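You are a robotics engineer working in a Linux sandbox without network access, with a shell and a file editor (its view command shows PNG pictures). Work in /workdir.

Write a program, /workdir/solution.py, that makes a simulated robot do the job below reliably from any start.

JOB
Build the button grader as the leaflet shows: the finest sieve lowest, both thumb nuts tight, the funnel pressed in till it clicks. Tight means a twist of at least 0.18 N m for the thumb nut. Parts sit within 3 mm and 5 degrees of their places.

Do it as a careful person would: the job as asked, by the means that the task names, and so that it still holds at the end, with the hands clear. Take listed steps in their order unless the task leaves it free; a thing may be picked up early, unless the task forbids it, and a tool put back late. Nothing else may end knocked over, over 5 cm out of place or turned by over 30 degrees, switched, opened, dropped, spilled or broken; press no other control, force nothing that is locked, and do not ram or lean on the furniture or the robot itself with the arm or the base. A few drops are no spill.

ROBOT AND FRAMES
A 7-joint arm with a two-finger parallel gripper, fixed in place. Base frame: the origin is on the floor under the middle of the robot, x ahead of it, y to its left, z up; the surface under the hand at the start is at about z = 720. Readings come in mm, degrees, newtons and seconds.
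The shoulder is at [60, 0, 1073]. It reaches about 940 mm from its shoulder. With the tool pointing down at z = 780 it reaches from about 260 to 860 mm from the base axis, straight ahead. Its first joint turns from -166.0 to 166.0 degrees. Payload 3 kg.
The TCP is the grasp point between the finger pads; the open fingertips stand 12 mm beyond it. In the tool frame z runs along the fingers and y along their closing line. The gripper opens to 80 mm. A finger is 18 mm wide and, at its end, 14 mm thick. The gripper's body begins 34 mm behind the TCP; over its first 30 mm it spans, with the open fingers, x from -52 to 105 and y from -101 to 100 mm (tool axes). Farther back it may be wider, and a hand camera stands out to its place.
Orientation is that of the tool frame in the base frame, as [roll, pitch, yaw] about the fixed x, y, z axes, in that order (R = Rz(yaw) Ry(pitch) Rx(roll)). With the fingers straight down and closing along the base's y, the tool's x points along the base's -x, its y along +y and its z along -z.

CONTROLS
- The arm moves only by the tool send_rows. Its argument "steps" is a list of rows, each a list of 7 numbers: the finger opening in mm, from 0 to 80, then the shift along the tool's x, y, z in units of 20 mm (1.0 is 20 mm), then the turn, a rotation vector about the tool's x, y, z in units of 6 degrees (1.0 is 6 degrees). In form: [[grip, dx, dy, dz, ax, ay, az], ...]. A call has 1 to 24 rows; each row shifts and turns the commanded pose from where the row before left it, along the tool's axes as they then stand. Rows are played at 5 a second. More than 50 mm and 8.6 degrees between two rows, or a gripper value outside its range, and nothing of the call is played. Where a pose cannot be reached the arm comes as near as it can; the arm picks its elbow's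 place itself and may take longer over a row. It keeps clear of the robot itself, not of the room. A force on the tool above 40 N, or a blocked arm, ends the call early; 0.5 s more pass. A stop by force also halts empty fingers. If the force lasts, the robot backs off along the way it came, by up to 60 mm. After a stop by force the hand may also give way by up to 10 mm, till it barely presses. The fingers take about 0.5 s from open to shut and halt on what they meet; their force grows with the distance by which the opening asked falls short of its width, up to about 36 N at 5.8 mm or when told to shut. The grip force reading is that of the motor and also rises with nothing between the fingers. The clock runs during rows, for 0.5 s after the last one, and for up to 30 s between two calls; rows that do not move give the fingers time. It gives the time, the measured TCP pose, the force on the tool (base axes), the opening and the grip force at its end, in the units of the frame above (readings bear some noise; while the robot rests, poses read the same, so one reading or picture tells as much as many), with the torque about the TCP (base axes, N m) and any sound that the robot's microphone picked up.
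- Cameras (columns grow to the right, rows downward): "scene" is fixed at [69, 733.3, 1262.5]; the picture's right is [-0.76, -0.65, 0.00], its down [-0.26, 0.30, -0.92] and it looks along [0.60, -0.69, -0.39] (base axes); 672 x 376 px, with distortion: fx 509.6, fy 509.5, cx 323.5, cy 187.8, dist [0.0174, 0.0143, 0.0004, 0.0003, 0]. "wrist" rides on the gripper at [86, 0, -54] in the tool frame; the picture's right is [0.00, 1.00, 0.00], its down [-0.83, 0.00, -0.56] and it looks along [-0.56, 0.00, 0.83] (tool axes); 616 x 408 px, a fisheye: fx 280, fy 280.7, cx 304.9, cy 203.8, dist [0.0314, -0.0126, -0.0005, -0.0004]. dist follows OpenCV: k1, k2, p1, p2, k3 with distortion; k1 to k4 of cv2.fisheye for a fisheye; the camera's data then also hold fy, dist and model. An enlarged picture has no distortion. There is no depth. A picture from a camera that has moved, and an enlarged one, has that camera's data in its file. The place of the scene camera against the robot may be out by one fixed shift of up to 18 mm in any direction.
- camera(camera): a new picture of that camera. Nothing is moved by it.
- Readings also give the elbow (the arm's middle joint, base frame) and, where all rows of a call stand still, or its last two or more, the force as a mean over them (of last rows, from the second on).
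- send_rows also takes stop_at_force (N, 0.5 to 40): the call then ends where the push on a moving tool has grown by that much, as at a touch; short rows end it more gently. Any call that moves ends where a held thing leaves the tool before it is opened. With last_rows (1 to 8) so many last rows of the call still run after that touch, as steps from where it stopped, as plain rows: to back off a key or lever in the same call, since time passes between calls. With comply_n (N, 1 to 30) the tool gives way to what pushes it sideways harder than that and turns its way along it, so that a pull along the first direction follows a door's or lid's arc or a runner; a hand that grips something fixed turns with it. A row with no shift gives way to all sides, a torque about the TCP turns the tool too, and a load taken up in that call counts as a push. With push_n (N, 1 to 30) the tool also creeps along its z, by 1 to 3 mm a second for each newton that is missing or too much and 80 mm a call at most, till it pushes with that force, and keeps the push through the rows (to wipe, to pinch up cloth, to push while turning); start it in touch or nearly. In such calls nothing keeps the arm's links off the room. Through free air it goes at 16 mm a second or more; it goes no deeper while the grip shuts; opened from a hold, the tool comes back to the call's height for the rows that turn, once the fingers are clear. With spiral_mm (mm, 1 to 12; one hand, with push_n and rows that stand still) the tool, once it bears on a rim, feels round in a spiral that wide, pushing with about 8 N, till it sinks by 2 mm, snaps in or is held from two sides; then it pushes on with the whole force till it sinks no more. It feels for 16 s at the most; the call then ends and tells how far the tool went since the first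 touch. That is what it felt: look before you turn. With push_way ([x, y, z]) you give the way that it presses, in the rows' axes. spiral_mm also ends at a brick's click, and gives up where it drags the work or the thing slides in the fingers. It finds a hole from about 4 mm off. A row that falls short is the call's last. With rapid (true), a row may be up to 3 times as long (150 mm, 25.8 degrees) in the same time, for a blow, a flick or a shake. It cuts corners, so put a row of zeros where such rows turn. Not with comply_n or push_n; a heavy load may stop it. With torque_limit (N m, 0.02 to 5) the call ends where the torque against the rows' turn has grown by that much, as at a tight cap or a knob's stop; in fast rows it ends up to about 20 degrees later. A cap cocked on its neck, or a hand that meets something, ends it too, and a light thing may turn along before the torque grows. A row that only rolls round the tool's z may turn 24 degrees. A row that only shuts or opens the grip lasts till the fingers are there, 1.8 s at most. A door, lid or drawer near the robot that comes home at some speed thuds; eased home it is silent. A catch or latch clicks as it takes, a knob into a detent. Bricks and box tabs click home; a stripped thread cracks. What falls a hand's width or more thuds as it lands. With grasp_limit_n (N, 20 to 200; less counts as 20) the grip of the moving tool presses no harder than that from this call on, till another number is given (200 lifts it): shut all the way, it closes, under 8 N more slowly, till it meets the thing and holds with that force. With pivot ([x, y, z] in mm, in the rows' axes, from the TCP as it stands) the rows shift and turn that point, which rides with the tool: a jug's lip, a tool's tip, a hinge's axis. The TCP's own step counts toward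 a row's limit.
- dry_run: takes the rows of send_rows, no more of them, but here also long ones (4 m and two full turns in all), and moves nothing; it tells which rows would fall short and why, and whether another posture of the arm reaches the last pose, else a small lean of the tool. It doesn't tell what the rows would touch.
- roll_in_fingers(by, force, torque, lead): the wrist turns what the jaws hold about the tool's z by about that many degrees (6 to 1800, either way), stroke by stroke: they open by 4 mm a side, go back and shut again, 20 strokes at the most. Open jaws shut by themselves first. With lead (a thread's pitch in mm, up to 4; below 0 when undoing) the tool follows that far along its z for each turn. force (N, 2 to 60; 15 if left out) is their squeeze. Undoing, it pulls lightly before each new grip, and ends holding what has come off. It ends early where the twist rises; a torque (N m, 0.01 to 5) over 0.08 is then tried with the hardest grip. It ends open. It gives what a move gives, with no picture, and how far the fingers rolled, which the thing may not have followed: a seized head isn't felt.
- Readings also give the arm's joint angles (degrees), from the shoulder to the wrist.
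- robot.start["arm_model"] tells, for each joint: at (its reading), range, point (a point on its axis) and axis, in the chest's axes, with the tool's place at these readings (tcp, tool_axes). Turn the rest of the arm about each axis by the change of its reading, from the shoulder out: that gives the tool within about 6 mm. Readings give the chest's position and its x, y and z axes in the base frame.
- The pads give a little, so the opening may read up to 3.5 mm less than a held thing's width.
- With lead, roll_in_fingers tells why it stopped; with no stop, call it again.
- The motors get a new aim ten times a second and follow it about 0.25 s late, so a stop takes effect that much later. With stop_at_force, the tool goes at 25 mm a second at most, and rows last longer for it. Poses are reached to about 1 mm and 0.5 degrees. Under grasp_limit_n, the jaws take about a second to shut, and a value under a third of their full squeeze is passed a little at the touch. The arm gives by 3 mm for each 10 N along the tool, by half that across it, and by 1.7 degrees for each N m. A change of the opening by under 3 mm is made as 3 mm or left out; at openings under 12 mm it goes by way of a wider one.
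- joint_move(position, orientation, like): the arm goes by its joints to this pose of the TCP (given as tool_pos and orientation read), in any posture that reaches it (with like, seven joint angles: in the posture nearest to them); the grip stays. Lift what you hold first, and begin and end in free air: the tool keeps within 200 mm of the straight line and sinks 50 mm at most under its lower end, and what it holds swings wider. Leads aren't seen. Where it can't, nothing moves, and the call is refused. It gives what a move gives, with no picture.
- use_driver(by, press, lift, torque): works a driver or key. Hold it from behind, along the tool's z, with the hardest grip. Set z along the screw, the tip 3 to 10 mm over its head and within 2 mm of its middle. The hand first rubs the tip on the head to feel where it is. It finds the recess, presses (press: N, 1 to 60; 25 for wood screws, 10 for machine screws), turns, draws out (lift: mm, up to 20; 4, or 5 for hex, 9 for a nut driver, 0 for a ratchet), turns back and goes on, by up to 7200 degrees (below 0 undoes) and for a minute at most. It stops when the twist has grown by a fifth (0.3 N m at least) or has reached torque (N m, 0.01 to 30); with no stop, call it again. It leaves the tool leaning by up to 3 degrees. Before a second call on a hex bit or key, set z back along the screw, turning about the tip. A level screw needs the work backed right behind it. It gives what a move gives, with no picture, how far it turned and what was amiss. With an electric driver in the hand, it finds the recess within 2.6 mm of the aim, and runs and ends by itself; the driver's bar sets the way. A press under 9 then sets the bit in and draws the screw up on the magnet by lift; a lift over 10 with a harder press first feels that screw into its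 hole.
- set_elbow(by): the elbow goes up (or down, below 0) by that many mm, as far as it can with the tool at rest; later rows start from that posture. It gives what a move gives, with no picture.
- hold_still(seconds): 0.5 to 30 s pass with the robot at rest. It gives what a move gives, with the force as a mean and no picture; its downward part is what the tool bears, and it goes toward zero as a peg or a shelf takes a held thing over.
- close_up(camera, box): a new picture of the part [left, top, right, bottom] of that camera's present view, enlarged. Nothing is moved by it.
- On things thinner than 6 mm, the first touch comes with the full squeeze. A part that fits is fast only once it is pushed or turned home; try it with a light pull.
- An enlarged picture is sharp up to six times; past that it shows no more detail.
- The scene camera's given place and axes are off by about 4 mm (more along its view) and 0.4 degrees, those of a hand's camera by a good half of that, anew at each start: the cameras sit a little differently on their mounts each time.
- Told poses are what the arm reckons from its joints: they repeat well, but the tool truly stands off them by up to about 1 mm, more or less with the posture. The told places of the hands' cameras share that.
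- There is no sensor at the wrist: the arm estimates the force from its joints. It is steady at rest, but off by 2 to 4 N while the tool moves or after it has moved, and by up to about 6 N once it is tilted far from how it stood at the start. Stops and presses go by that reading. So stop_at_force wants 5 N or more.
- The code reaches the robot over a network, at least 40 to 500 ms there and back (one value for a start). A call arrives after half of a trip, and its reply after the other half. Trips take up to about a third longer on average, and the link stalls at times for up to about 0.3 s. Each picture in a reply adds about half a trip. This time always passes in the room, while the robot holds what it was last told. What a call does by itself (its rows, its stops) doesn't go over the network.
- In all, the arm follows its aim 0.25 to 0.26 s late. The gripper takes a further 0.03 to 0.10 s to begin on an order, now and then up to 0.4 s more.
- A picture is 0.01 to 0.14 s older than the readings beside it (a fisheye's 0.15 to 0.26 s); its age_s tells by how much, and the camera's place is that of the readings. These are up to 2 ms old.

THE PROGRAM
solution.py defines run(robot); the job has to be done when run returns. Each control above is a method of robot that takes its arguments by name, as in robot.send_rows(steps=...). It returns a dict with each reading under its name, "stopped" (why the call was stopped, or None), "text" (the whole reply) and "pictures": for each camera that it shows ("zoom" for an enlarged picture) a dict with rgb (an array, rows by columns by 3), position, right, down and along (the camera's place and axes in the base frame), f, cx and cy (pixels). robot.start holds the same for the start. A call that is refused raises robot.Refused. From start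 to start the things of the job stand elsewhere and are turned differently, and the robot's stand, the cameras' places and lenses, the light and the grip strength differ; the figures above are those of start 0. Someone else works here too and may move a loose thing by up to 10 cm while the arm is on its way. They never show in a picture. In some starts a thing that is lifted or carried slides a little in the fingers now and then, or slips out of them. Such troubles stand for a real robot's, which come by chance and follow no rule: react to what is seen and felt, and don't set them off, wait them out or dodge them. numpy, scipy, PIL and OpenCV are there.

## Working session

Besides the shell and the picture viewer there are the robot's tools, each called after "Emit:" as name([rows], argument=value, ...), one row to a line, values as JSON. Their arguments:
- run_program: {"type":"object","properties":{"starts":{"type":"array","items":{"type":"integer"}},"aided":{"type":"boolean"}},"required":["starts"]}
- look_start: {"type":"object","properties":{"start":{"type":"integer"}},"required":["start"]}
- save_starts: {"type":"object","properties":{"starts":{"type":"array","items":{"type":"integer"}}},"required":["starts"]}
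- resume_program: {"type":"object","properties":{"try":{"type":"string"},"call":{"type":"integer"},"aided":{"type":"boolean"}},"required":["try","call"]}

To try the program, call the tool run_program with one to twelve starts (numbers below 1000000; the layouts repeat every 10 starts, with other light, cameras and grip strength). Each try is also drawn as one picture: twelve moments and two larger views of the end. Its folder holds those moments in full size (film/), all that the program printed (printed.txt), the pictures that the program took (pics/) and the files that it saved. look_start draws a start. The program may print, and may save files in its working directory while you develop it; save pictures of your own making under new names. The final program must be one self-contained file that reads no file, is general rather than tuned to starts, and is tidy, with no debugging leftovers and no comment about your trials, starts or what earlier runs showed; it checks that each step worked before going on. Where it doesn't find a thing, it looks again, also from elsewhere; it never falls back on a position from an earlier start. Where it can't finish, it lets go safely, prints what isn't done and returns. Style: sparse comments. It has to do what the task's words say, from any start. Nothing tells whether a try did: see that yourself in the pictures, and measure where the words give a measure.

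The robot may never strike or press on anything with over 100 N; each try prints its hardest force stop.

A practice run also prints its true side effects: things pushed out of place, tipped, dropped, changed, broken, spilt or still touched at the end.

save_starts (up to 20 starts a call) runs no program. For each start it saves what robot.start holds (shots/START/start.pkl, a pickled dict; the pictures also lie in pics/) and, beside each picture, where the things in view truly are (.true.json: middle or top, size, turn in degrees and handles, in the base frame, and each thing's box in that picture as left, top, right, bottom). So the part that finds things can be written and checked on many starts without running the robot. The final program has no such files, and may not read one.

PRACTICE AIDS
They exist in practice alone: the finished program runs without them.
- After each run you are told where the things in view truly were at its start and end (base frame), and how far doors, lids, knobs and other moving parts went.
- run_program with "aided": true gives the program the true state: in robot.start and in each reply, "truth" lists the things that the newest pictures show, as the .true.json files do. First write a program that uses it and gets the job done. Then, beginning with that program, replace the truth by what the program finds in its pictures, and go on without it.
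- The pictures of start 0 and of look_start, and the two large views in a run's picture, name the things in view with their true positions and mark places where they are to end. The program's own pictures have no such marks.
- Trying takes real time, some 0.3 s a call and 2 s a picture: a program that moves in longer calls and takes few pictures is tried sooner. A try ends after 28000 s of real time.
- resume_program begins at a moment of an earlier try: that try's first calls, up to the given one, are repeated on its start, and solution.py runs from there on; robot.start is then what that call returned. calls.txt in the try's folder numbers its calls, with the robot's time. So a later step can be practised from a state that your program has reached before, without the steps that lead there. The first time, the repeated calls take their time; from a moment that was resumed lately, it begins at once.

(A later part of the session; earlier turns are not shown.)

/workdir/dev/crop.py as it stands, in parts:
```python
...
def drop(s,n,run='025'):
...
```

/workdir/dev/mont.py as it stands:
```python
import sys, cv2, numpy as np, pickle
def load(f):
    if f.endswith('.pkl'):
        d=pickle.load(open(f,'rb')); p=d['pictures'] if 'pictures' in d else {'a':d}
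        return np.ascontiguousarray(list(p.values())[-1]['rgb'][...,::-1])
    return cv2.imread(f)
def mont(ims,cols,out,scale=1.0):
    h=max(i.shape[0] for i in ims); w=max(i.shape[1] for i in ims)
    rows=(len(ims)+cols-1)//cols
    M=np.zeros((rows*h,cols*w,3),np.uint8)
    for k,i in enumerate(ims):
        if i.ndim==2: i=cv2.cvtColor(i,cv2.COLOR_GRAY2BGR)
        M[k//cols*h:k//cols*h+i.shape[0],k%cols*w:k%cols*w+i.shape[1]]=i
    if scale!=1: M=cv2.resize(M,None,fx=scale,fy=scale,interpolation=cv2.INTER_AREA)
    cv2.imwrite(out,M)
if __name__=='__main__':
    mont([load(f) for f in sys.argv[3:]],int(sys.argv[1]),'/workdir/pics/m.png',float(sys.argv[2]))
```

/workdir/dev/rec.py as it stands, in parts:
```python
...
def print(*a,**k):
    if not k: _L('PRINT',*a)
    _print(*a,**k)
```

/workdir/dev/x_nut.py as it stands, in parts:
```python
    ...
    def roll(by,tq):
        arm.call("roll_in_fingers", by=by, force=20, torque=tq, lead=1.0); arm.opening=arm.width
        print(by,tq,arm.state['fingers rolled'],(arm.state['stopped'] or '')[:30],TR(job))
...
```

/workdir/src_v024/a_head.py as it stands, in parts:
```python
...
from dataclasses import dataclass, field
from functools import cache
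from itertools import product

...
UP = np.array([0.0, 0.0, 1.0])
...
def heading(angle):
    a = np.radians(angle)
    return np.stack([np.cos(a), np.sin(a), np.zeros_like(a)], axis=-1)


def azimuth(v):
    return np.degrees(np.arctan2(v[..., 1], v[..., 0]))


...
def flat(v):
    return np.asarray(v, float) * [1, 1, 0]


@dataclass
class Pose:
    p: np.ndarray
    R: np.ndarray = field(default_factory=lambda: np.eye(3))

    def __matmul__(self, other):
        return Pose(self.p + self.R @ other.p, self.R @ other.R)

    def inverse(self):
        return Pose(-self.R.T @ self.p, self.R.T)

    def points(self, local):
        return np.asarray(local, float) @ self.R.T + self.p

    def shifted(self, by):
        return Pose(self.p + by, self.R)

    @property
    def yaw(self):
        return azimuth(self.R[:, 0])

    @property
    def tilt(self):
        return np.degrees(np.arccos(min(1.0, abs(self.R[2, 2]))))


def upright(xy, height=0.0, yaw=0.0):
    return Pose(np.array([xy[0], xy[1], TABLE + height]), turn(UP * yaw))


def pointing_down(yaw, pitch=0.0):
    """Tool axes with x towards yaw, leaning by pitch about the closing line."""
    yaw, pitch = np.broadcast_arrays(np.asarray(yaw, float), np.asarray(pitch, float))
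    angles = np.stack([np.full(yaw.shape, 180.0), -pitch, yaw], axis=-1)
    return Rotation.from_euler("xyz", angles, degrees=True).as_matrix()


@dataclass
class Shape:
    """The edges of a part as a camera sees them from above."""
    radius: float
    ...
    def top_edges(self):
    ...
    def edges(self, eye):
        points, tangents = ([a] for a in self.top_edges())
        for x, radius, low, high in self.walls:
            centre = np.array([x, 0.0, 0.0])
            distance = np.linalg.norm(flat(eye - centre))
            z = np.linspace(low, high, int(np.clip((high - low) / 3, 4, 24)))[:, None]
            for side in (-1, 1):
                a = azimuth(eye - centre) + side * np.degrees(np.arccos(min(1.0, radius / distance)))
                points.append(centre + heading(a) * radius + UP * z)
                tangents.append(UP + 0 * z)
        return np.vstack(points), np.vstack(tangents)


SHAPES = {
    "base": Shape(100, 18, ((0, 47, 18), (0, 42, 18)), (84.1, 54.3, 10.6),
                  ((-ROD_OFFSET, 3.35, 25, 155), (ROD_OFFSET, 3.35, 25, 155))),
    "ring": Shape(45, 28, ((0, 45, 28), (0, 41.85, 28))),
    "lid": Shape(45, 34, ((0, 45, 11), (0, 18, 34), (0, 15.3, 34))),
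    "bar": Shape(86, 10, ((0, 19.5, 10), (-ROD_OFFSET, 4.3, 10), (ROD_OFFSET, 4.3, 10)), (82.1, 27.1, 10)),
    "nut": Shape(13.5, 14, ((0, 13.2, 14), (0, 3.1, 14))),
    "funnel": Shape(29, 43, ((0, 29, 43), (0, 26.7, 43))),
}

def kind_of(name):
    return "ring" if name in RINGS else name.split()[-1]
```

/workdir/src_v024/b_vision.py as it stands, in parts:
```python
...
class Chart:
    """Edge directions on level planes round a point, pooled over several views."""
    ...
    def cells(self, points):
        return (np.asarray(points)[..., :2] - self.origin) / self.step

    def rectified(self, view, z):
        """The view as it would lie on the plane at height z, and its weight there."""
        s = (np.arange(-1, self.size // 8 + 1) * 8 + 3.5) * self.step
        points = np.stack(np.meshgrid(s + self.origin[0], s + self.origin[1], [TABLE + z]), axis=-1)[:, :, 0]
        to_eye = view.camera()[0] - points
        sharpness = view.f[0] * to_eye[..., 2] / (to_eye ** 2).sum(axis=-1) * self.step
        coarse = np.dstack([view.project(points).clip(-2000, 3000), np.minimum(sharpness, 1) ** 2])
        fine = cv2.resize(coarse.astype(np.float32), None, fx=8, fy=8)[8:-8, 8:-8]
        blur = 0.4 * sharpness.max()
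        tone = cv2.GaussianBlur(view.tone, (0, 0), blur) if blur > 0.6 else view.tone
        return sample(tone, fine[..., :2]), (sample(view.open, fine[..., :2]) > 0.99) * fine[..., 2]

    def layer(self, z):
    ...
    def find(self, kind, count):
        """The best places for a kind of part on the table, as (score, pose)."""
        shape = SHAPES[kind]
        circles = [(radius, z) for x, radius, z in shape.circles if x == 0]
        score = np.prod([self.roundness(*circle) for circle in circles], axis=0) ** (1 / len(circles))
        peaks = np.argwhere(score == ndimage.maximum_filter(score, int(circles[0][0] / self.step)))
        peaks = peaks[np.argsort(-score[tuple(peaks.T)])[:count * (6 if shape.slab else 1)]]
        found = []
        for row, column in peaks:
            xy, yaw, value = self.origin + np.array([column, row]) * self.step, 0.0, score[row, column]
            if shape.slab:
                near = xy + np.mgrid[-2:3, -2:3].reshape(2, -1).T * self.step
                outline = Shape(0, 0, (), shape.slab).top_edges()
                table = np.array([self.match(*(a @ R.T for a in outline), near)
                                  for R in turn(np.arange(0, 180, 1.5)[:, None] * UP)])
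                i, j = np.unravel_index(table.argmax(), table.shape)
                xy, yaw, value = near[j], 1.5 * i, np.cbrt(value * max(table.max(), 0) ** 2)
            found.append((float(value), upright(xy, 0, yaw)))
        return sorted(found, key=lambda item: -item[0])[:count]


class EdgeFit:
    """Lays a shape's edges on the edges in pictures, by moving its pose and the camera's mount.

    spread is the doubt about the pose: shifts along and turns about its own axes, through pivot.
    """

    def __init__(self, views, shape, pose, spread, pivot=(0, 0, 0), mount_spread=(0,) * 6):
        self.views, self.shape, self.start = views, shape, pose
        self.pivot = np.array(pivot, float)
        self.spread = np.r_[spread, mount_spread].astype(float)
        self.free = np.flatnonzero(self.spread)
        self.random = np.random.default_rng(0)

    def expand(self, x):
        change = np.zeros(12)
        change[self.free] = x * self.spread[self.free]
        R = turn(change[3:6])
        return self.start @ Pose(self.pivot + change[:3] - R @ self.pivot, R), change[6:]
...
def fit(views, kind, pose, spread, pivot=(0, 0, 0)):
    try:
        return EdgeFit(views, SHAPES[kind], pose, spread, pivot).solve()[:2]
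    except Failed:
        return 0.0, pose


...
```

```bash
cd /workdir; python - <<'E'
p='src/a_head.py'; s=open(p).read()
old=s[s.index('@dataclass\nclass Shape:'):s.index('SHAPES = {')]
new='''@dataclass
class Shape:
    """The edges of a part as a camera sees them."""
    radius: float
    height: float
    circles: tuple          # x, radius, z
    slab: tuple = ()        # half length, half width, z
    walls: tuple = ()       # x, radius, lowest z, highest z
    below: tuple = ()       # the circles that show from underneath

    def rims(self, from_below=False):
        points, tangents = [], []
        for x, radius, z in from_below and self.below or self.circles:
            a = np.linspace(0, 360, int(np.clip(2.2 * radius, 16, 72)), endpoint=False)
            points.append(heading(a) * radius + [x, 0, z])
            tangents.append(heading(a + 90))
        if self.slab:
            for k in range(4):
                along, out = self.slab[k % 2], self.slab[1 - k % 2]
                s = np.linspace(4 - along, along - 4, int(along / 2.5))[:, None]
                points.append(heading(90.0 * k) * s + heading(90.0 * k + 90) * out + UP * self.slab[2])
                tangents.append(heading(90.0 * k) + 0 * s)
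        return np.vstack(points), np.vstack(tangents)

    def edges(self, eye):
        points, tangents = ([a] for a in self.rims(eye[2] < 0))
        for x, radius, low, high in self.walls:
            centre = np.array([x, 0.0, 0.0])
            distance = np.linalg.norm(flat(eye - centre))
            z = np.linspace(low, high, int(np.clip((high - low) / 3, 4, 24)))[:, None]
            for side in (-1, 1):
                a = azimuth(eye - centre) + side * np.degrees(np.arccos(min(1.0, radius / distance)))
                points.append(centre + heading(a) * radius + UP * z)
                tangents.append(UP + 0 * z)
        return np.vstack(points), np.vstack(tangents)

    @cached_property
    def hull(self):
        top = self.rims()[0]
        return np.vstack([top, self.rims(True)[0] if self.below else flat(top)])

    def resting(self, R, lift=0.0):
        """The pose with these axes whose lowest point is at height lift."""
        return Pose(UP * (lift - (self.hull @ R[2]).min()), R)


'''
s=s.replace(old,new).replace('from functools import cache\n','from functools import cache, cached_property\n')
s=s.replace('''"funnel": Shape(29, 43, ((0, 29, 43), (0, 26.7, 43))),''','''"funnel": Shape(29, 43, ((0, 29, 43), (0, 26.7, 43)), below=((0, 14.8, 0), (0, 12.5, 0), (0, 29, 33))),''')
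s=s.replace('''def kind_of(name):''','''FALLEN_TILTS = {"funnel": (64, 180)}


def kind_of(name):''').replace('}\n\n\nFALLEN','}\nFALLEN')
open(p,'w').write(s)
import glob
for p in glob.glob('src/*.py'):
    s=open(p).read(); open(p,'w').write(s.replace('top_edges()','rims()'))
p='src/b_vision.py'; s=open(p).read()
s=s.replace('''        return sorted(found, key=lambda item: -item[0])[:count]

''','''        return sorted(found, key=lambda item: -item[0])[:count]

    def hunt(self, kind, allowed):
        """Likely poses of a part that has toppled or lies on something, the best first, in the allowed cells."""
        shape, random, found = SHAPES[kind], np.random.default_rng(0), []
        for draw in range(int(12 * shape.radius)):
            tilt = random.choice([abs(random.normal(0, 14)), *FALLEN_TILTS.get(kind, ())])
            R = Rotation.from_euler("zyz", [random.uniform(0, 360), tilt, random.uniform(0, 360)], degrees=True).as_matrix()
            rest = shape.resting(R, max(0, random.uniform(-60, 35)))
            points, tangents = shape.edges(1000 * R[2])
            some = slice(None, None, len(points) // 30)
            score = 0
            for point, tangent in zip(rest.points(points[some]), tangents[some] @ R.T):
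                agreement = self.layer(3 * round(point[2] / 3)) * np.complex64(-(tangent[0] - 1j * tangent[1]) ** 2)
                score = score + np.roll(agreement.real, -np.rint(point[1::-1] / self.step).astype(int), (0, 1))
            row, column = np.unravel_index(np.argmax(score * allowed), score.shape)
            found.append((score[row, column] / len(points[some]), Pose(upright(self.place(row, column)).p + rest.p, R)))
        return [pose for _, pose in sorted(found, key=lambda item: -item[0])]

''')
s=s.replace('''    def rectified(self, view, z):''','''    def place(self, row, column):
        return self.origin + np.stack([column, row], axis=-1) * self.step

    def rectified(self, view, z):''')
s=s.replace("self.origin + np.array([column, row]) * self.step, 0.0,","self.place(row, column), 0.0,")
open(p,'w').write(s)
E
cat > dev/t11.py <<'E'
import sys,glob,time,re; sys.path.insert(0,'/workdir/dev')
from crop import *
from multiprocessing import Pool
np.set_printoptions(precision=1,suppress=True,linewidth=170)
def one(a):
    d=drop(*a); t=d['t']
    if t is None: return ''
    if t['tilt']<2 and t['foot_top_z'][0]<722: return ''
    kind=kind_of(d['name']); sh=SHAPES[kind]; t0=time.time()
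    V=[v for v in d['V'] if v.fisheye is not None]
    ch=Chart(V,d['lost'],350,float(np.clip(sh.radius/18,1.25,2.5)))
    xy=ch.place(*np.indices((ch.size,ch.size))); allowed=np.ones((ch.size,ch.size))
    for n,p in {**d['loose'],**d['seated']}.items():
        if kind_of(n)==kind or {kind,kind_of(n)}<={'ring','lid'}: allowed*=np.linalg.norm(xy-p[0][:2],axis=-1)>15
    G=ch.hunt(kind,allowed); t1=time.time()
    err=lambda p: np.linalg.norm(p.points(UP*sh.height/2)-t['centre'])
    rank=[i for i,g in enumerate(G) if err(g)<12]
    F=[fit(V,kind,g,(2.5,2.5,3,5,5,2*(kind=='bar')),UP*sh.height) for g in G[:10]]
    s,p=max(F,key=lambda f:f[0]); oth=max([f[0] for f in F if err(f[1])>12],default=0)
    tilt=np.degrees(np.arccos(p.R[2,2]))
    return f"{a} {d['name']:16s} true tilt {t['tilt']:3.0f} z {t['centre'][2]:.0f} rank {rank[:3]} score {s:.2f} other {oth:.2f} err {err(p):.1f} tilt {tilt:.0f}  {t1-t0:.0f}s {time.time()-t1:.0f}s"
A=[tuple(map(int,re.findall(r'start(\d+)/snap_drop(\d+)',f)[0])) for f in sorted(glob.glob('/workdir/runs/025_start*/snap_drop*.pkl'))]
cv2.setNumThreads(1)
with Pool(4) as P:
    for r in sorted(filter(None,P.map(one,A,1)),key=lambda r:r.split(') ')[1]): print(r)
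E
nproc; OMP_NUM_THREADS=1 python dev/t11.py
```

```text
2
(49, 0) clamp bar        true tilt   6 z 731 rank [0, 1, 2] score 0.82 other 0.00 err 1.6 tilt 5  31s 7s
(50, 2) clamp bar        true tilt  13 z 731 rank [0, 1, 2] score 0.87 other 0.00 err 1.2 tilt 12  34s 6s
(45, 2) clamp bar        true tilt 174 z 734 rank [0, 1, 2] score 0.54 other 0.00 err 1.7 tilt 6  29s 8s
(44, 2) clamp bar        true tilt 180 z 725 rank [0, 1, 2] score 0.88 other 0.00 err 0.6 tilt 0  29s 6s
(46, 7) first thumb nut  true tilt   0 z 738 rank [0, 1, 2] score 0.83 other 0.00 err 1.1 tilt 8  35s 1s
(53, 1) first thumb nut  true tilt   1 z 892 rank [] score 0.86 other 0.86 err 207.4 tilt 2  27s 1s
(48, 1) first thumb nut  true tilt  24 z 729 rank [0, 1, 2] score 0.58 other 0.00 err 1.4 tilt 10  35s 2s
(43, 3) first thumb nut  true tilt  90 z 733 rank [] score 0.47 other 0.47 err 470.8 tilt 4  36s 2s
(41, 0) first thumb nut  true tilt  90 z 733 rank [] score 0.51 other 0.51 err 335.0 tilt 8  37s 2s
(42, 5) first thumb nut  true tilt  90 z 733 rank [] score 0.61 other 0.61 err 319.3 tilt 2  37s 1s
(43, 2) first thumb nut  true tilt 180 z 7 rank [] score 0.47 other 0.47 err 1067.8 tilt 18  36s 2s
(44, 4) first thumb nut  true tilt 180 z 727 rank [10, 11, 12] score 0.54 other 0.54 err 88.8 tilt 11  33s 3s
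(40, 0) first thumb nut  true tilt 180 z 727 rank [3, 5, 6] score 0.60 other 0.30 err 2.6 tilt 7  36s 2s
(48, 4) funnel           true tilt  64 z 742 rank [0, 1, 7] score 0.70 other 0.34 err 1.6 tilt 65  32s 6s
(49, 5) funnel           true tilt  64 z 742 rank [10, 13, 15] score 0.81 other 0.81 err 481.2 tilt 62  35s 1s
(43, 4) funnel           true tilt  64 z 742 rank [146, 246, 269] score 0.40 other 0.40 err 245.3 tilt 4  34s 6s
(50, 7) funnel           true tilt  64 z 742 rank [178, 196, 249] score 0.86 other 0.86 err 354.1 tilt 7  30s 1s
(42, 7) funnel           true tilt  64 z 742 rank [69, 74, 295] score 0.50 other 0.50 err 244.2 tilt 12  35s 4s
(44, 7) funnel           true tilt  64 z 742 rank [80, 90, 96] score 0.50 other 0.50 err 26.1 tilt 11  32s 3s
(46, 10) funnel           true tilt  72 z 750 rank [] score 0.62 other 0.62 err 389.4 tilt 12  33s 4s
(53, 2) funnel           true tilt 180 z 741 rank [0, 1, 2] score 0.62 other 0.00 err 2.7 tilt 177  18s 2s
(45, 7) funnel           true tilt 180 z 741 rank [0, 1, 2] score 0.67 other 0.00 err 0.7 tilt 177  33s 5s
(41, 4) funnel           true tilt 180 z 741 rank [0, 1, 2] score 0.69 other 0.00 err 1.8 tilt 178  36s 3s
(40, 2) funnel           true tilt 180 z 741 rank [0, 1, 2] score 0.71 other 0.00 err 2.6 tilt 179  36s 4s
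(47, 4) funnel           true tilt 180 z 741 rank [0, 1, 2] score 0.73 other 0.00 err 2.3 tilt 179  34s 3s
(46, 2) green sieve      true tilt  16 z 744 rank [0, 1, 2] score 0.89 other 0.00 err 0.4 tilt 16  22s 5s
(46, 4) orange sieve     true tilt 180 z 734 rank [115, 119, 140] score 0.91 other 0.91 err 90.1 tilt 0  18s 3s
(46, 5) red sieve        true tilt  12 z 778 rank [115, 119, 174] score 0.86 other 0.86 err 318.3 tilt 0  19s 3s
(42, 0) red sieve        true tilt 180 z 734 rank [0, 1, 2] score 0.58 other 0.00 err 2.2 tilt 8  18s 6s
(46, 8) second thumb nut true tilt   0 z 738 rank [0, 1, 2] score 0.79 other 0.00 err 1.0 tilt 6  34s 1s
(49, 4) second thumb nut true tilt  18 z 729 rank [0, 1, 2] score 0.60 other 0.00 err 2.4 tilt 9  35s 3s
(48, 2) second thumb nut true tilt  24 z 729 rank [0, 1, 2] score 0.58 other 0.00 err 0.7 tilt 21  33s 2s
(45, 6) second thumb nut true tilt  24 z 730 rank [0, 1, 2] score 0.66 other 0.00 err 2.8 tilt 14  38s 1s
(50, 6) second thumb nut true tilt  90 z 733 rank [] score 0.41 other 0.41 err 228.1 tilt 9  34s 2s
(42, 6) second thumb nut true tilt  90 z 733 rank [] score 0.51 other 0.51 err 320.2 tilt 9  36s 2s
(46, 6) sieve lid        true tilt   2 z 739 rank [31, 65, 154] score 0.66 other 0.66 err 460.2 tilt 1  17s 4s
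(44, 1) sieve lid        true tilt   8 z 742 rank [0, 1, 2] score 0.73 other 0.00 err 0.9 tilt 7  19s 4s
(43, 1) sieve lid        true tilt 180 z 737 rank [0, 1, 2] score 0.34 other 0.00 err 9.8 tilt 10  16s 6s
(50, 0) sieve lid        true tilt 180 z 865 rank [] score 0.42 other 0.42 err 344.5 tilt 8  19s 6s
(46, 3) yellow sieve     true tilt  17 z 744 rank [0, 1, 2] score 0.62 other 0.00 err 2.8 tilt 13  18s 6s
```

```bash
cd /workdir && wc -l src/*.py && cat src/a_head.py src/b_vision.py
```

```text
  163 src/a_head.py
  302 src/b_vision.py
  241 src/c_motion.py
  153 src/d_bench.py
  111 src/e_plan.py
  206 src/f_job.py
 1176 total
"""Builds the button grader: pan, five sieves, lid, clamp bar, two thumb nuts, funnel.

Lengths are in mm and angles in degrees. A part's frame has its origin in the middle of
its underside and z along its axis.
"""
from dataclasses import dataclass, field
from functools import cache, cached_property
from itertools import product

import cv2
import numpy as np
from scipy import ndimage
from scipy.optimize import linear_sum_assignment
from scipy.spatial import Delaunay, cKDTree
from scipy.spatial.transform import Rotation

TABLE = 720.0
UP = np.array([0.0, 0.0, 1.0])
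SHOULDER = np.array([60.0, 0.0, 1073.0])
ROD_OFFSET, ROD_TOP, PLATE_TOP = 68.0, 184.0, 12.0
STACK_PITCH, BAR_SEAT, NUT_SEAT, FUNNEL_SEAT = 22.0, 156.5, 166.5, 165.0
THREAD_LENGTH, THREAD_LEAD = 5.5, 1.0
WALL_RADIUS = 43.4
RINGS = ("catch pan", "blue sieve", "green sieve", "yellow sieve", "orange sieve", "red sieve")
HUES = {"blue sieve": 222, "green sieve": 145, "yellow sieve": 48, "orange sieve": 24, "red sieve": 356}
NUTS = ("first thumb nut", "second thumb nut")
ORDER = RINGS + ("sieve lid", "clamp bar") + NUTS + ("funnel",)


class Failed(Exception):
    """A step that did not work."""


# ---------------------------------------------------------------- geometry

def heading(angle):
    a = np.radians(angle)
    return np.stack([np.cos(a), np.sin(a), np.zeros_like(a)], axis=-1)


def azimuth(v):
    return np.degrees(np.arctan2(v[..., 1], v[..., 0]))


def wrap(angle, period=360.0):
    return (angle + period / 2) % period - period / 2


def unit(v):
    return v / (np.linalg.norm(v, axis=-1, keepdims=True) + 1e-12)


def turn(vector):
    return Rotation.from_rotvec(vector, degrees=True).as_matrix()


def rotvec(matrix):
    return Rotation.from_matrix(matrix).as_rotvec(degrees=True)


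def flat(v):
    return np.asarray(v, float) * [1, 1, 0]


@dataclass
class Pose:
    p: np.ndarray
    R: np.ndarray = field(default_factory=lambda: np.eye(3))

    def __matmul__(self, other):
        return Pose(self.p + self.R @ other.p, self.R @ other.R)

    def inverse(self):
        return Pose(-self.R.T @ self.p, self.R.T)

    def points(self, local):
        return np.asarray(local, float) @ self.R.T + self.p

    def shifted(self, by):
        return Pose(self.p + by, self.R)

    @property
    def yaw(self):
        return azimuth(self.R[:, 0])

    @property
    def tilt(self):
        return np.degrees(np.arccos(min(1.0, abs(self.R[2, 2]))))


def upright(xy, height=0.0, yaw=0.0):
    return Pose(np.array([xy[0], xy[1], TABLE + height]), turn(UP * yaw))


def pointing_down(yaw, pitch=0.0):
    """Tool axes with x towards yaw, leaning by pitch about the closing line."""
    yaw, pitch = np.broadcast_arrays(np.asarray(yaw, float), np.asarray(pitch, float))
    angles = np.stack([np.full(yaw.shape, 180.0), -pitch, yaw], axis=-1)
    return Rotation.from_euler("xyz", angles, degrees=True).as_matrix()


@dataclass
class Shape:
    """The edges of a part as a camera sees them."""
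    radius: float
    height: float
    circles: tuple          # x, radius, z
    slab: tuple = ()        # half length, half width, z
    walls: tuple = ()       # x, radius, lowest z, highest z
    below: tuple = ()       # the circles that show from underneath

    def rims(self, from_below=False):
        points, tangents = [], []
        for x, radius, z in from_below and self.below or self.circles:
            a = np.linspace(0, 360, int(np.clip(2.2 * radius, 16, 72)), endpoint=False)
            points.append(heading(a) * radius + [x, 0, z])
            tangents.append(heading(a + 90))
        if self.slab:
            for k in range(4):
                along, out = self.slab[k % 2], self.slab[1 - k % 2]
                s = np.linspace(4 - along, along - 4, int(along / 2.5))[:, None]
                points.append(heading(90.0 * k) * s + heading(90.0 * k + 90) * out + UP * self.slab[2])
                tangents.append(heading(90.0 * k) + 0 * s)
        return np.vstack(points), np.vstack(tangents)

    def edges(self, eye):
        points, tangents = ([a] for a in self.rims(eye[2] < 0))
        for x, radius, low, high in self.walls:
            centre = np.array([x, 0.0, 0.0])
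            distance = np.linalg.norm(flat(eye - centre))
            z = np.linspace(low, high, int(np.clip((high - low) / 3, 4, 24)))[:, None]
            for side in (-1, 1):
                a = azimuth(eye - centre) + side * np.degrees(np.arccos(min(1.0, radius / distance)))
                points.append(centre + heading(a) * radius + UP * z)
                tangents.append(UP + 0 * z)
        return np.vstack(points), np.vstack(tangents)

    @cached_property
    def hull(self):
        top = self.rims()[0]
        return np.vstack([top, self.rims(True)[0] if self.below else flat(top)])

    def resting(self, R, lift=0.0):
        """The pose with these axes whose lowest point is at height lift."""
        return Pose(UP * (lift - (self.hull @ R[2]).min()), R)


SHAPES = {
    "base": Shape(100, 18, ((0, 47, 18), (0, 42, 18)), (84.1, 54.3, 10.6),
                  ((-ROD_OFFSET, 3.35, 25, 155), (ROD_OFFSET, 3.35, 25, 155))),
    "ring": Shape(45, 28, ((0, 45, 28), (0, 41.85, 28))),
    "lid": Shape(45, 34, ((0, 45, 11), (0, 18, 34), (0, 15.3, 34))),
    "bar": Shape(86, 10, ((0, 19.5, 10), (-ROD_OFFSET, 4.3, 10), (ROD_OFFSET, 4.3, 10)), (82.1, 27.1, 10)),
    "nut": Shape(13.5, 14, ((0, 13.2, 14), (0, 3.1, 14))),
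    "funnel": Shape(29, 43, ((0, 29, 43), (0, 26.7, 43)), below=((0, 14.8, 0), (0, 12.5, 0), (0, 29, 33))),
}
FALLEN_TILTS = {"funnel": (64, 180)}


def kind_of(name):
    return "ring" if name in RINGS else name.split()[-1]


# ---------------------------------------------------------------- pictures

def finger_balls(opening):
    """Spheres (x, y, z, radius) that cover both fingers, in tool axes."""
    one = [(x, y, z, 5.0) for x in (-4.5, 4.5) for y in (4.5, 9.5) for z in (7.0, 0.0)]
    one += [(0, 9, -6, 10.0), (0, 17, -16, 11.0), (0, 22, -27, 12.0)]
    one = np.array(one) + np.multiply.outer(opening, [[0, 0.5, 0, 0]])
    return np.concatenate([one, one * [1, -1, 1, 1]], axis=-2)


class View:
    """A picture of the hand camera. mount is the shared correction of that camera's place."""

    def __init__(self, picture, tool, opening, mount):
        self.rgb, self.tool, self.mount = picture["rgb"], tool, mount
        self.told_position = np.array(picture["position"], float)
        u, _, vt = np.linalg.svd(np.array([picture[k] for k in ("right", "down", "along")], float))
        self.told_axes = u @ vt
        self.f = np.array([picture["f"], picture.get("fy", picture["f"])])
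        self.centre = np.array([picture["cx"], picture["cy"]])
        self.fisheye = np.array(picture["dist"]) if picture.get("model") == "fisheye" else None
        self.tone = cv2.GaussianBlur(np.sqrt(self.rgb.astype(np.float32) + 8) * 16, (0, 0), 0.8)
        self.open = self.unblocked(opening)

    def camera(self, change=0.0):
        mount = self.mount + change
        return self.told_position + mount[:3] @ self.told_axes, turn(mount[3:]) @ self.told_axes

    def bend(self, angle):
        return 1 + sum(k * angle ** (2 * i + 2) for i, k in enumerate(self.fisheye))

    def project(self, points, change=0.0):
        position, axes = self.camera(change)
        c = (points - position) @ axes.T
        if self.fisheye is None:
            return c[..., :2] / np.maximum(c[..., 2:], 1e-3) * self.f + self.centre
        off_axis = np.linalg.norm(c[..., :2], axis=-1, keepdims=True) + 1e-9
        angle = np.minimum(np.arctan2(off_axis, c[..., 2:]), 1.4)
        return c[..., :2] / off_axis * angle * self.bend(angle) * self.f + self.centre

    def rays(self, pixels):
        x = (pixels - self.centre) / self.f
        if self.fisheye is not None:
            angle = seen = np.linalg.norm(x, axis=-1, keepdims=True) + 1e-9
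            for _ in range(5):
                angle = seen / self.bend(angle)
            x = x / seen * np.tan(np.minimum(angle, 1.5))
        return unit(np.concatenate([x, np.ones_like(x[..., :1])], axis=-1)) @ self.camera()[1]

    def grid(self, step=1):
        rows, columns = np.mgrid[:self.rgb.shape[0]:step, :self.rgb.shape[1]:step]
        return np.stack([columns, rows], axis=-1).astype(float)

    def unblocked(self, opening):
        """1 where the picture shows the room rather than the hand or the lens's rim."""
        rays = self.rays(self.grid(2))
        position, axes = self.camera()
        free = rays @ axes[2] > np.cos(1.07)
        rays, eye = rays @ self.tool.R, self.tool.inverse().points(position)
        free &= rays[..., 2] > -0.36 * rays[..., 0]
        for ball in finger_balls(opening):
            to_ball = ball[:3] - eye
            free &= rays @ unit(to_ball) < np.sqrt(1 - (ball[3] + 0.8) ** 2 / (to_ball @ to_ball))
        free = cv2.resize(free.astype(np.float32), self.rgb.shape[1::-1], interpolation=cv2.INTER_NEAREST)
        return cv2.erode(free, np.ones((5, 5)), borderValue=0)

    def colours(self, points):
        pixels = self.project(points)[None]
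        return sample(self.rgb, pixels)[0][sample(self.open, pixels)[0] > 0.9].astype(float)


def sample(image, pixels, method=cv2.INTER_LINEAR):
    return cv2.remap(image, np.clip(pixels, -9, 9999).astype(np.float32), None, method)


class Chart:
    """Edge directions on level planes round a point, pooled over several views."""

    def __init__(self, views, centre, reach, step):
        self.views, self.step, self.layers = views, step, {}
        self.size = 8 * int(np.ceil(reach / step / 4))
        self.origin = np.array(centre[:2]) - (self.size - 1) * step / 2

    def cells(self, points):
        return (np.asarray(points)[..., :2] - self.origin) / self.step

    def place(self, row, column):
        return self.origin + np.stack([column, row], axis=-1) * self.step

    def rectified(self, view, z):
        """The view as it would lie on the plane at height z, and its weight there."""
        s = (np.arange(-1, self.size // 8 + 1) * 8 + 3.5) * self.step
        points = np.stack(np.meshgrid(s + self.origin[0], s + self.origin[1], [TABLE + z]), axis=-1)[:, :, 0]
        to_eye = view.camera()[0] - points
        sharpness = view.f[0] * to_eye[..., 2] / (to_eye ** 2).sum(axis=-1) * self.step
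        coarse = np.dstack([view.project(points).clip(-2000, 3000), np.minimum(sharpness, 1) ** 2])
        fine = cv2.resize(coarse.astype(np.float32), None, fx=8, fy=8)[8:-8, 8:-8]
        blur = 0.4 * sharpness.max()
        tone = cv2.GaussianBlur(view.tone, (0, 0), blur) if blur > 0.6 else view.tone
        return sample(tone, fine[..., :2]), (sample(view.open, fine[..., :2]) > 0.99) * fine[..., 2]

    def layer(self, z):
        if z not in self.layers:
            total, weights = 0, 1e-3
            for view in self.views:
                image, weight = self.rectified(view, z)
                gx, gy = (cv2.Sobel(image, -1, *d, scale=1 / 8) for d in ((1, 0), (0, 1)))
                xx, yy, xy = (gx * gx).sum(axis=2), (gy * gy).sum(axis=2), (gx * gy).sum(axis=2)
                total = total + (xx - yy + 2j * xy) * (weight / (xx + yy + 30))
                weights = weights + weight
            self.layers[z] = total / weights
        return self.layers[z]

    def match(self, points, tangents, xy):
        """How well the edges agree with the chart when shifted to each of the places xy."""
        normals = -np.exp(-2j * np.radians(azimuth(tangents)))
        cells = np.rint(self.cells(xy[:, None] + points[:, :2])).astype(int).clip(0, self.size - 1)
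        return (self.layer(points[0, 2])[cells[..., 1], cells[..., 0]] * normals).real.mean(axis=1)

    def roundness(self, radius, z):
        half = int(radius / self.step) + 2
        y, x = np.mgrid[-half:half + 1, -half:half + 1]
        band = np.maximum(0, 1 - abs(np.hypot(x, y) - radius / self.step))
        kernel = band / band.sum() * np.exp(2j * np.arctan2(y, x))
        return sum(cv2.filter2D(np.float32(part(self.layer(z))), -1, np.float32(part(kernel)))
                   for part in (np.real, np.imag)).clip(0.01)

    def find(self, kind, count):
        """The best places for a kind of part on the table, as (score, pose)."""
        shape = SHAPES[kind]
        circles = [(radius, z) for x, radius, z in shape.circles if x == 0]
        score = np.prod([self.roundness(*circle) for circle in circles], axis=0) ** (1 / len(circles))
        peaks = np.argwhere(score == ndimage.maximum_filter(score, int(circles[0][0] / self.step)))
        peaks = peaks[np.argsort(-score[tuple(peaks.T)])[:count * (6 if shape.slab else 1)]]
        found = []
        for row, column in peaks:
            xy, yaw, value = self.place(row, column), 0.0, score[row, column]
            if shape.slab:
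                near = xy + np.mgrid[-2:3, -2:3].reshape(2, -1).T * self.step
                outline = Shape(0, 0, (), shape.slab).rims()
                table = np.array([self.match(*(a @ R.T for a in outline), near)
                                  for R in turn(np.arange(0, 180, 1.5)[:, None] * UP)])
                i, j = np.unravel_index(table.argmax(), table.shape)
                xy, yaw, value = near[j], 1.5 * i, np.cbrt(value * max(table.max(), 0) ** 2)
            found.append((float(value), upright(xy, 0, yaw)))
        return sorted(found, key=lambda item: -item[0])[:count]

    def hunt(self, kind, allowed):
        """Likely poses of a part that has toppled or lies on something, the best first, in the allowed cells."""
        shape, random, found = SHAPES[kind], np.random.default_rng(0), []
        for draw in range(int(12 * shape.radius)):
            tilt = random.choice([abs(random.normal(0, 14)), *FALLEN_TILTS.get(kind, ())])
            R = Rotation.from_euler("zyz", [random.uniform(0, 360), tilt, random.uniform(0, 360)], degrees=True).as_matrix()
            rest = shape.resting(R, max(0, random.uniform(-60, 35)))
            points, tangents = shape.edges(1000 * R[2])
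            some = slice(None, None, len(points) // 30)
            score = 0
            for point, tangent in zip(rest.points(points[some]), tangents[some] @ R.T):
                agreement = self.layer(3 * round(point[2] / 3)) * np.complex64(-(tangent[0] - 1j * tangent[1]) ** 2)
                score = score + np.roll(agreement.real, -np.rint(point[1::-1] / self.step).astype(int), (0, 1))
            row, column = np.unravel_index(np.argmax(score * allowed), score.shape)
            found.append((score[row, column] / len(points[some]), Pose(upright(self.place(row, column)).p + rest.p, R)))
        return [pose for _, pose in sorted(found, key=lambda item: -item[0])]


class EdgeFit:
    """Lays a shape's edges on the edges in pictures, by moving its pose and the camera's mount.

    spread is the doubt about the pose: shifts along and turns about its own axes, through pivot.
    """

    def __init__(self, views, shape, pose, spread, pivot=(0, 0, 0), mount_spread=(0,) * 6):
        self.views, self.shape, self.start = views, shape, pose
        self.pivot = np.array(pivot, float)
        self.spread = np.r_[spread, mount_spread].astype(float)
        self.free = np.flatnonzero(self.spread)
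        self.random = np.random.default_rng(0)

    def expand(self, x):
        change = np.zeros(12)
        change[self.free] = x * self.spread[self.free]
        R = turn(change[3:6])
        return self.start @ Pose(self.pivot + change[:3] - R @ self.pivot, R), change[6:]

    def probe(self, x, scale):
        """Edge strengths along the normals of the shape's edges, and how these move with x."""
        pose, mount = self.expand(x)
        nudged = [self.expand(x + 0.01 * e) for e in np.eye(len(x))]
        rows = []
        for view in self.views:
            points, tangents = self.shape.edges(pose.inverse().points(view.camera(mount)[0]))
            pixels = view.project(pose.points(points), mount)
            seen = sample(view.open, pixels[None])[0] > 0.9
            points, tangents, pixels = points[seen], tangents[seen], pixels[seen]
            along = unit(view.project(pose.points(points + 0.1 * tangents), mount) - pixels)
            normal = along[:, ::-1] * [1, -1]
            slopes = [((view.project(p.points(points), m) - pixels) * normal).sum(axis=1) for p, m in nudged]
            rows.append((view, pixels, along, normal, np.stack(slopes, axis=1) * 100))
        slopes = np.vstack([row[-1] for row in rows])
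        if len(slopes) < 20:
            raise Failed("the part is out of sight")
        typical = scale * np.median(np.linalg.norm(slopes, axis=1))
        width = int(np.clip(3.5 * typical, 4, 90))
        offsets = np.arange(-width - 0.5, width + 0.6, 0.5)[:, None]
        strengths = []
        for view, pixels, along, normal, _ in rows:
            if len(pixels):
                line = pixels[:, None] + normal[:, None] * offsets
                strips = [sample(view.tone, line + k * along[:, None], cv2.INTER_CUBIC) for k in (-2, 0, 2)]
                mean = sum(strips) / 3
                across = np.linalg.norm(mean[:, 2:] - mean[:, :-2], axis=2)
                lengthwise = np.linalg.norm(strips[2] - strips[0], axis=2)[:, 1:-1] / 4
                strengths.append(np.maximum(across - lengthwise, 0) * sample(view.open, line[:, 1:-1]))
        g = np.vstack(strengths)
        peak = np.zeros_like(g)
        peak[:, 1:-1] = (g[:, 1:-1] > g[:, :-2]) & (g[:, 1:-1] >= g[:, 2:])
        return slopes, g, peak * g ** 2 / (g ** 2 + 36), width, typical

    def search(self, x, scale, count):
        """Good places near x, found by drawing many and breeding the best."""
        slopes, _, peaks, width, typical = self.probe(x, scale)
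        sigma = 2 * max(0.7, typical / 5)
        table = np.minimum(ndimage.gaussian_filter1d(peaks, sigma, axis=1) * sigma * 2.5,
                           ndimage.maximum_filter1d(peaks, int(6 * sigma), axis=1))
        table[:, [0, -1]] = 0
        rows = np.arange(len(slopes))

        def value(steps):
            index = np.rint(2 * (steps @ slopes.T + width)).astype(int).clip(0, 2 * width * 2)
            return table[rows, index].mean(axis=1) - 0.003 * ((x + steps) ** 2).sum(axis=1)

        steps = self.random.normal(size=(min(4000, 150 * 2 ** len(x)), len(x))) * scale
        for narrowing in (0.3, 0.15):
            best = steps[np.argsort(-value(steps))[:10 * count]]
            brood = best[:, None] + self.random.normal(size=(len(best), 40, len(x))) * scale * narrowing
            brood[:, 0] = best
            steps = brood[np.arange(len(best)), value(brood.reshape(-1, len(x))).reshape(len(best), -1).argmax(1)]
        chosen = []
        for step in steps[np.argsort(-value(steps))]:
            if len(chosen) < count and all(abs(slopes @ (step - c)).mean() > sigma / 2 for c in chosen):
                chosen.append(step)
        return [x + step for step in chosen], typical

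    def polish(self, x):
        for tolerance in (1.5, 1.0, 0.7, 0.7):
            slopes, g, peaks, width, _ = self.probe(x, 0.0)
            offsets, rows = np.arange(g.shape[1]) / 2 - width, np.arange(len(g))
            i = (peaks / (1 + (offsets / tolerance) ** 2)).argmax(axis=1).clip(1, g.shape[1] - 2)
            a, b, c = g[rows, i - 1], g[rows, i], g[rows, i + 1]
            miss = offsets[i] + np.clip(0.25 * (a - c) / np.minimum(a - 2 * b + c, -1e-6), -0.3, 0.3)
            weight = peaks[rows, i] / (1 + (miss / tolerance) ** 2) ** 2
            x = x + np.linalg.solve(slopes.T @ (slopes * weight[:, None]) + np.eye(len(x)),
                                    slopes.T @ (weight * miss) - x)
        return float(np.mean(peaks[rows, i] * np.exp(-0.5 * miss ** 2))), x

    def solve(self):
        """Returns the share of edges that were met, the pose and the change of the mount."""
        zero = np.zeros(len(self.free))
        guesses, first = self.search(zero, 1.0, 5)
        results = []
        for x in guesses + [zero]:
            scale = 0.3
            while first * scale > 0.8:
                x, scale = self.search(x, scale, 1)[0][0], scale * 0.35
            results.append(self.polish(x))
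        score, x = max(results, key=lambda r: r[0] - 0.002 * r[1] @ r[1])
        return (score, *self.expand(x))


def fit(views, kind, pose, spread, pivot=(0, 0, 0)):
    try:
        return EdgeFit(views, SHAPES[kind], pose, spread, pivot).solve()[:2]
    except Failed:
        return 0.0, pose


def depth_points(a, b):
    """Points of the room that two nearby views agree on."""
    def local(image):
        return cv2.blur(image, (9, 9))

    def detail(image):
        return image - local(image)

    eye, rays = a.camera()[0], a.rays(a.grid(4))
    first, second = (detail(view.tone.mean(axis=2)) for view in (a, b))
    nearness = np.linspace(1 / 900, 1 / 170, 90)
    agreement = []
    for n in nearness:
        pixels = cv2.resize(b.project(eye + rays / n).astype(np.float32), None, fx=4, fy=4)
        pixels = np.roll(pixels, (-1, -1), (0, 1)) / 2 + np.roll(pixels, (-2, -2), (0, 1)) / 2
        other = sample(second, pixels)
        score = local(first * other) / np.sqrt((local(first ** 2) + 0.5) * (local(other ** 2) + 0.5))
        agreement.append((score * local(a.open * sample(b.open, pixels)))[::4, ::4])
    agreement = np.array(agreement)
    best, score = agreement.argmax(axis=0), agreement.max(axis=0)
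    rivals = np.where(abs(np.arange(len(nearness))[:, None, None] - best) > 4, agreement, -1).max(axis=0)
    sure = (score > 0.75) & (score > rivals + 0.25) & (best > 0) & (best < len(nearness) - 1)
    sure &= abs(best - ndimage.median_filter(best, 3)) <= 1
    before, after = (np.take_along_axis(agreement, (best + k).clip(0, len(nearness) - 1)[None], 0)[0] for k in (-1, 1))
    peak = best + 0.5 * (before - after) / np.minimum(before + after - 2 * score, -1e-3)
    return eye + rays[sure] / np.interp(peak[sure], np.arange(len(nearness)), nearness)[:, None]
```

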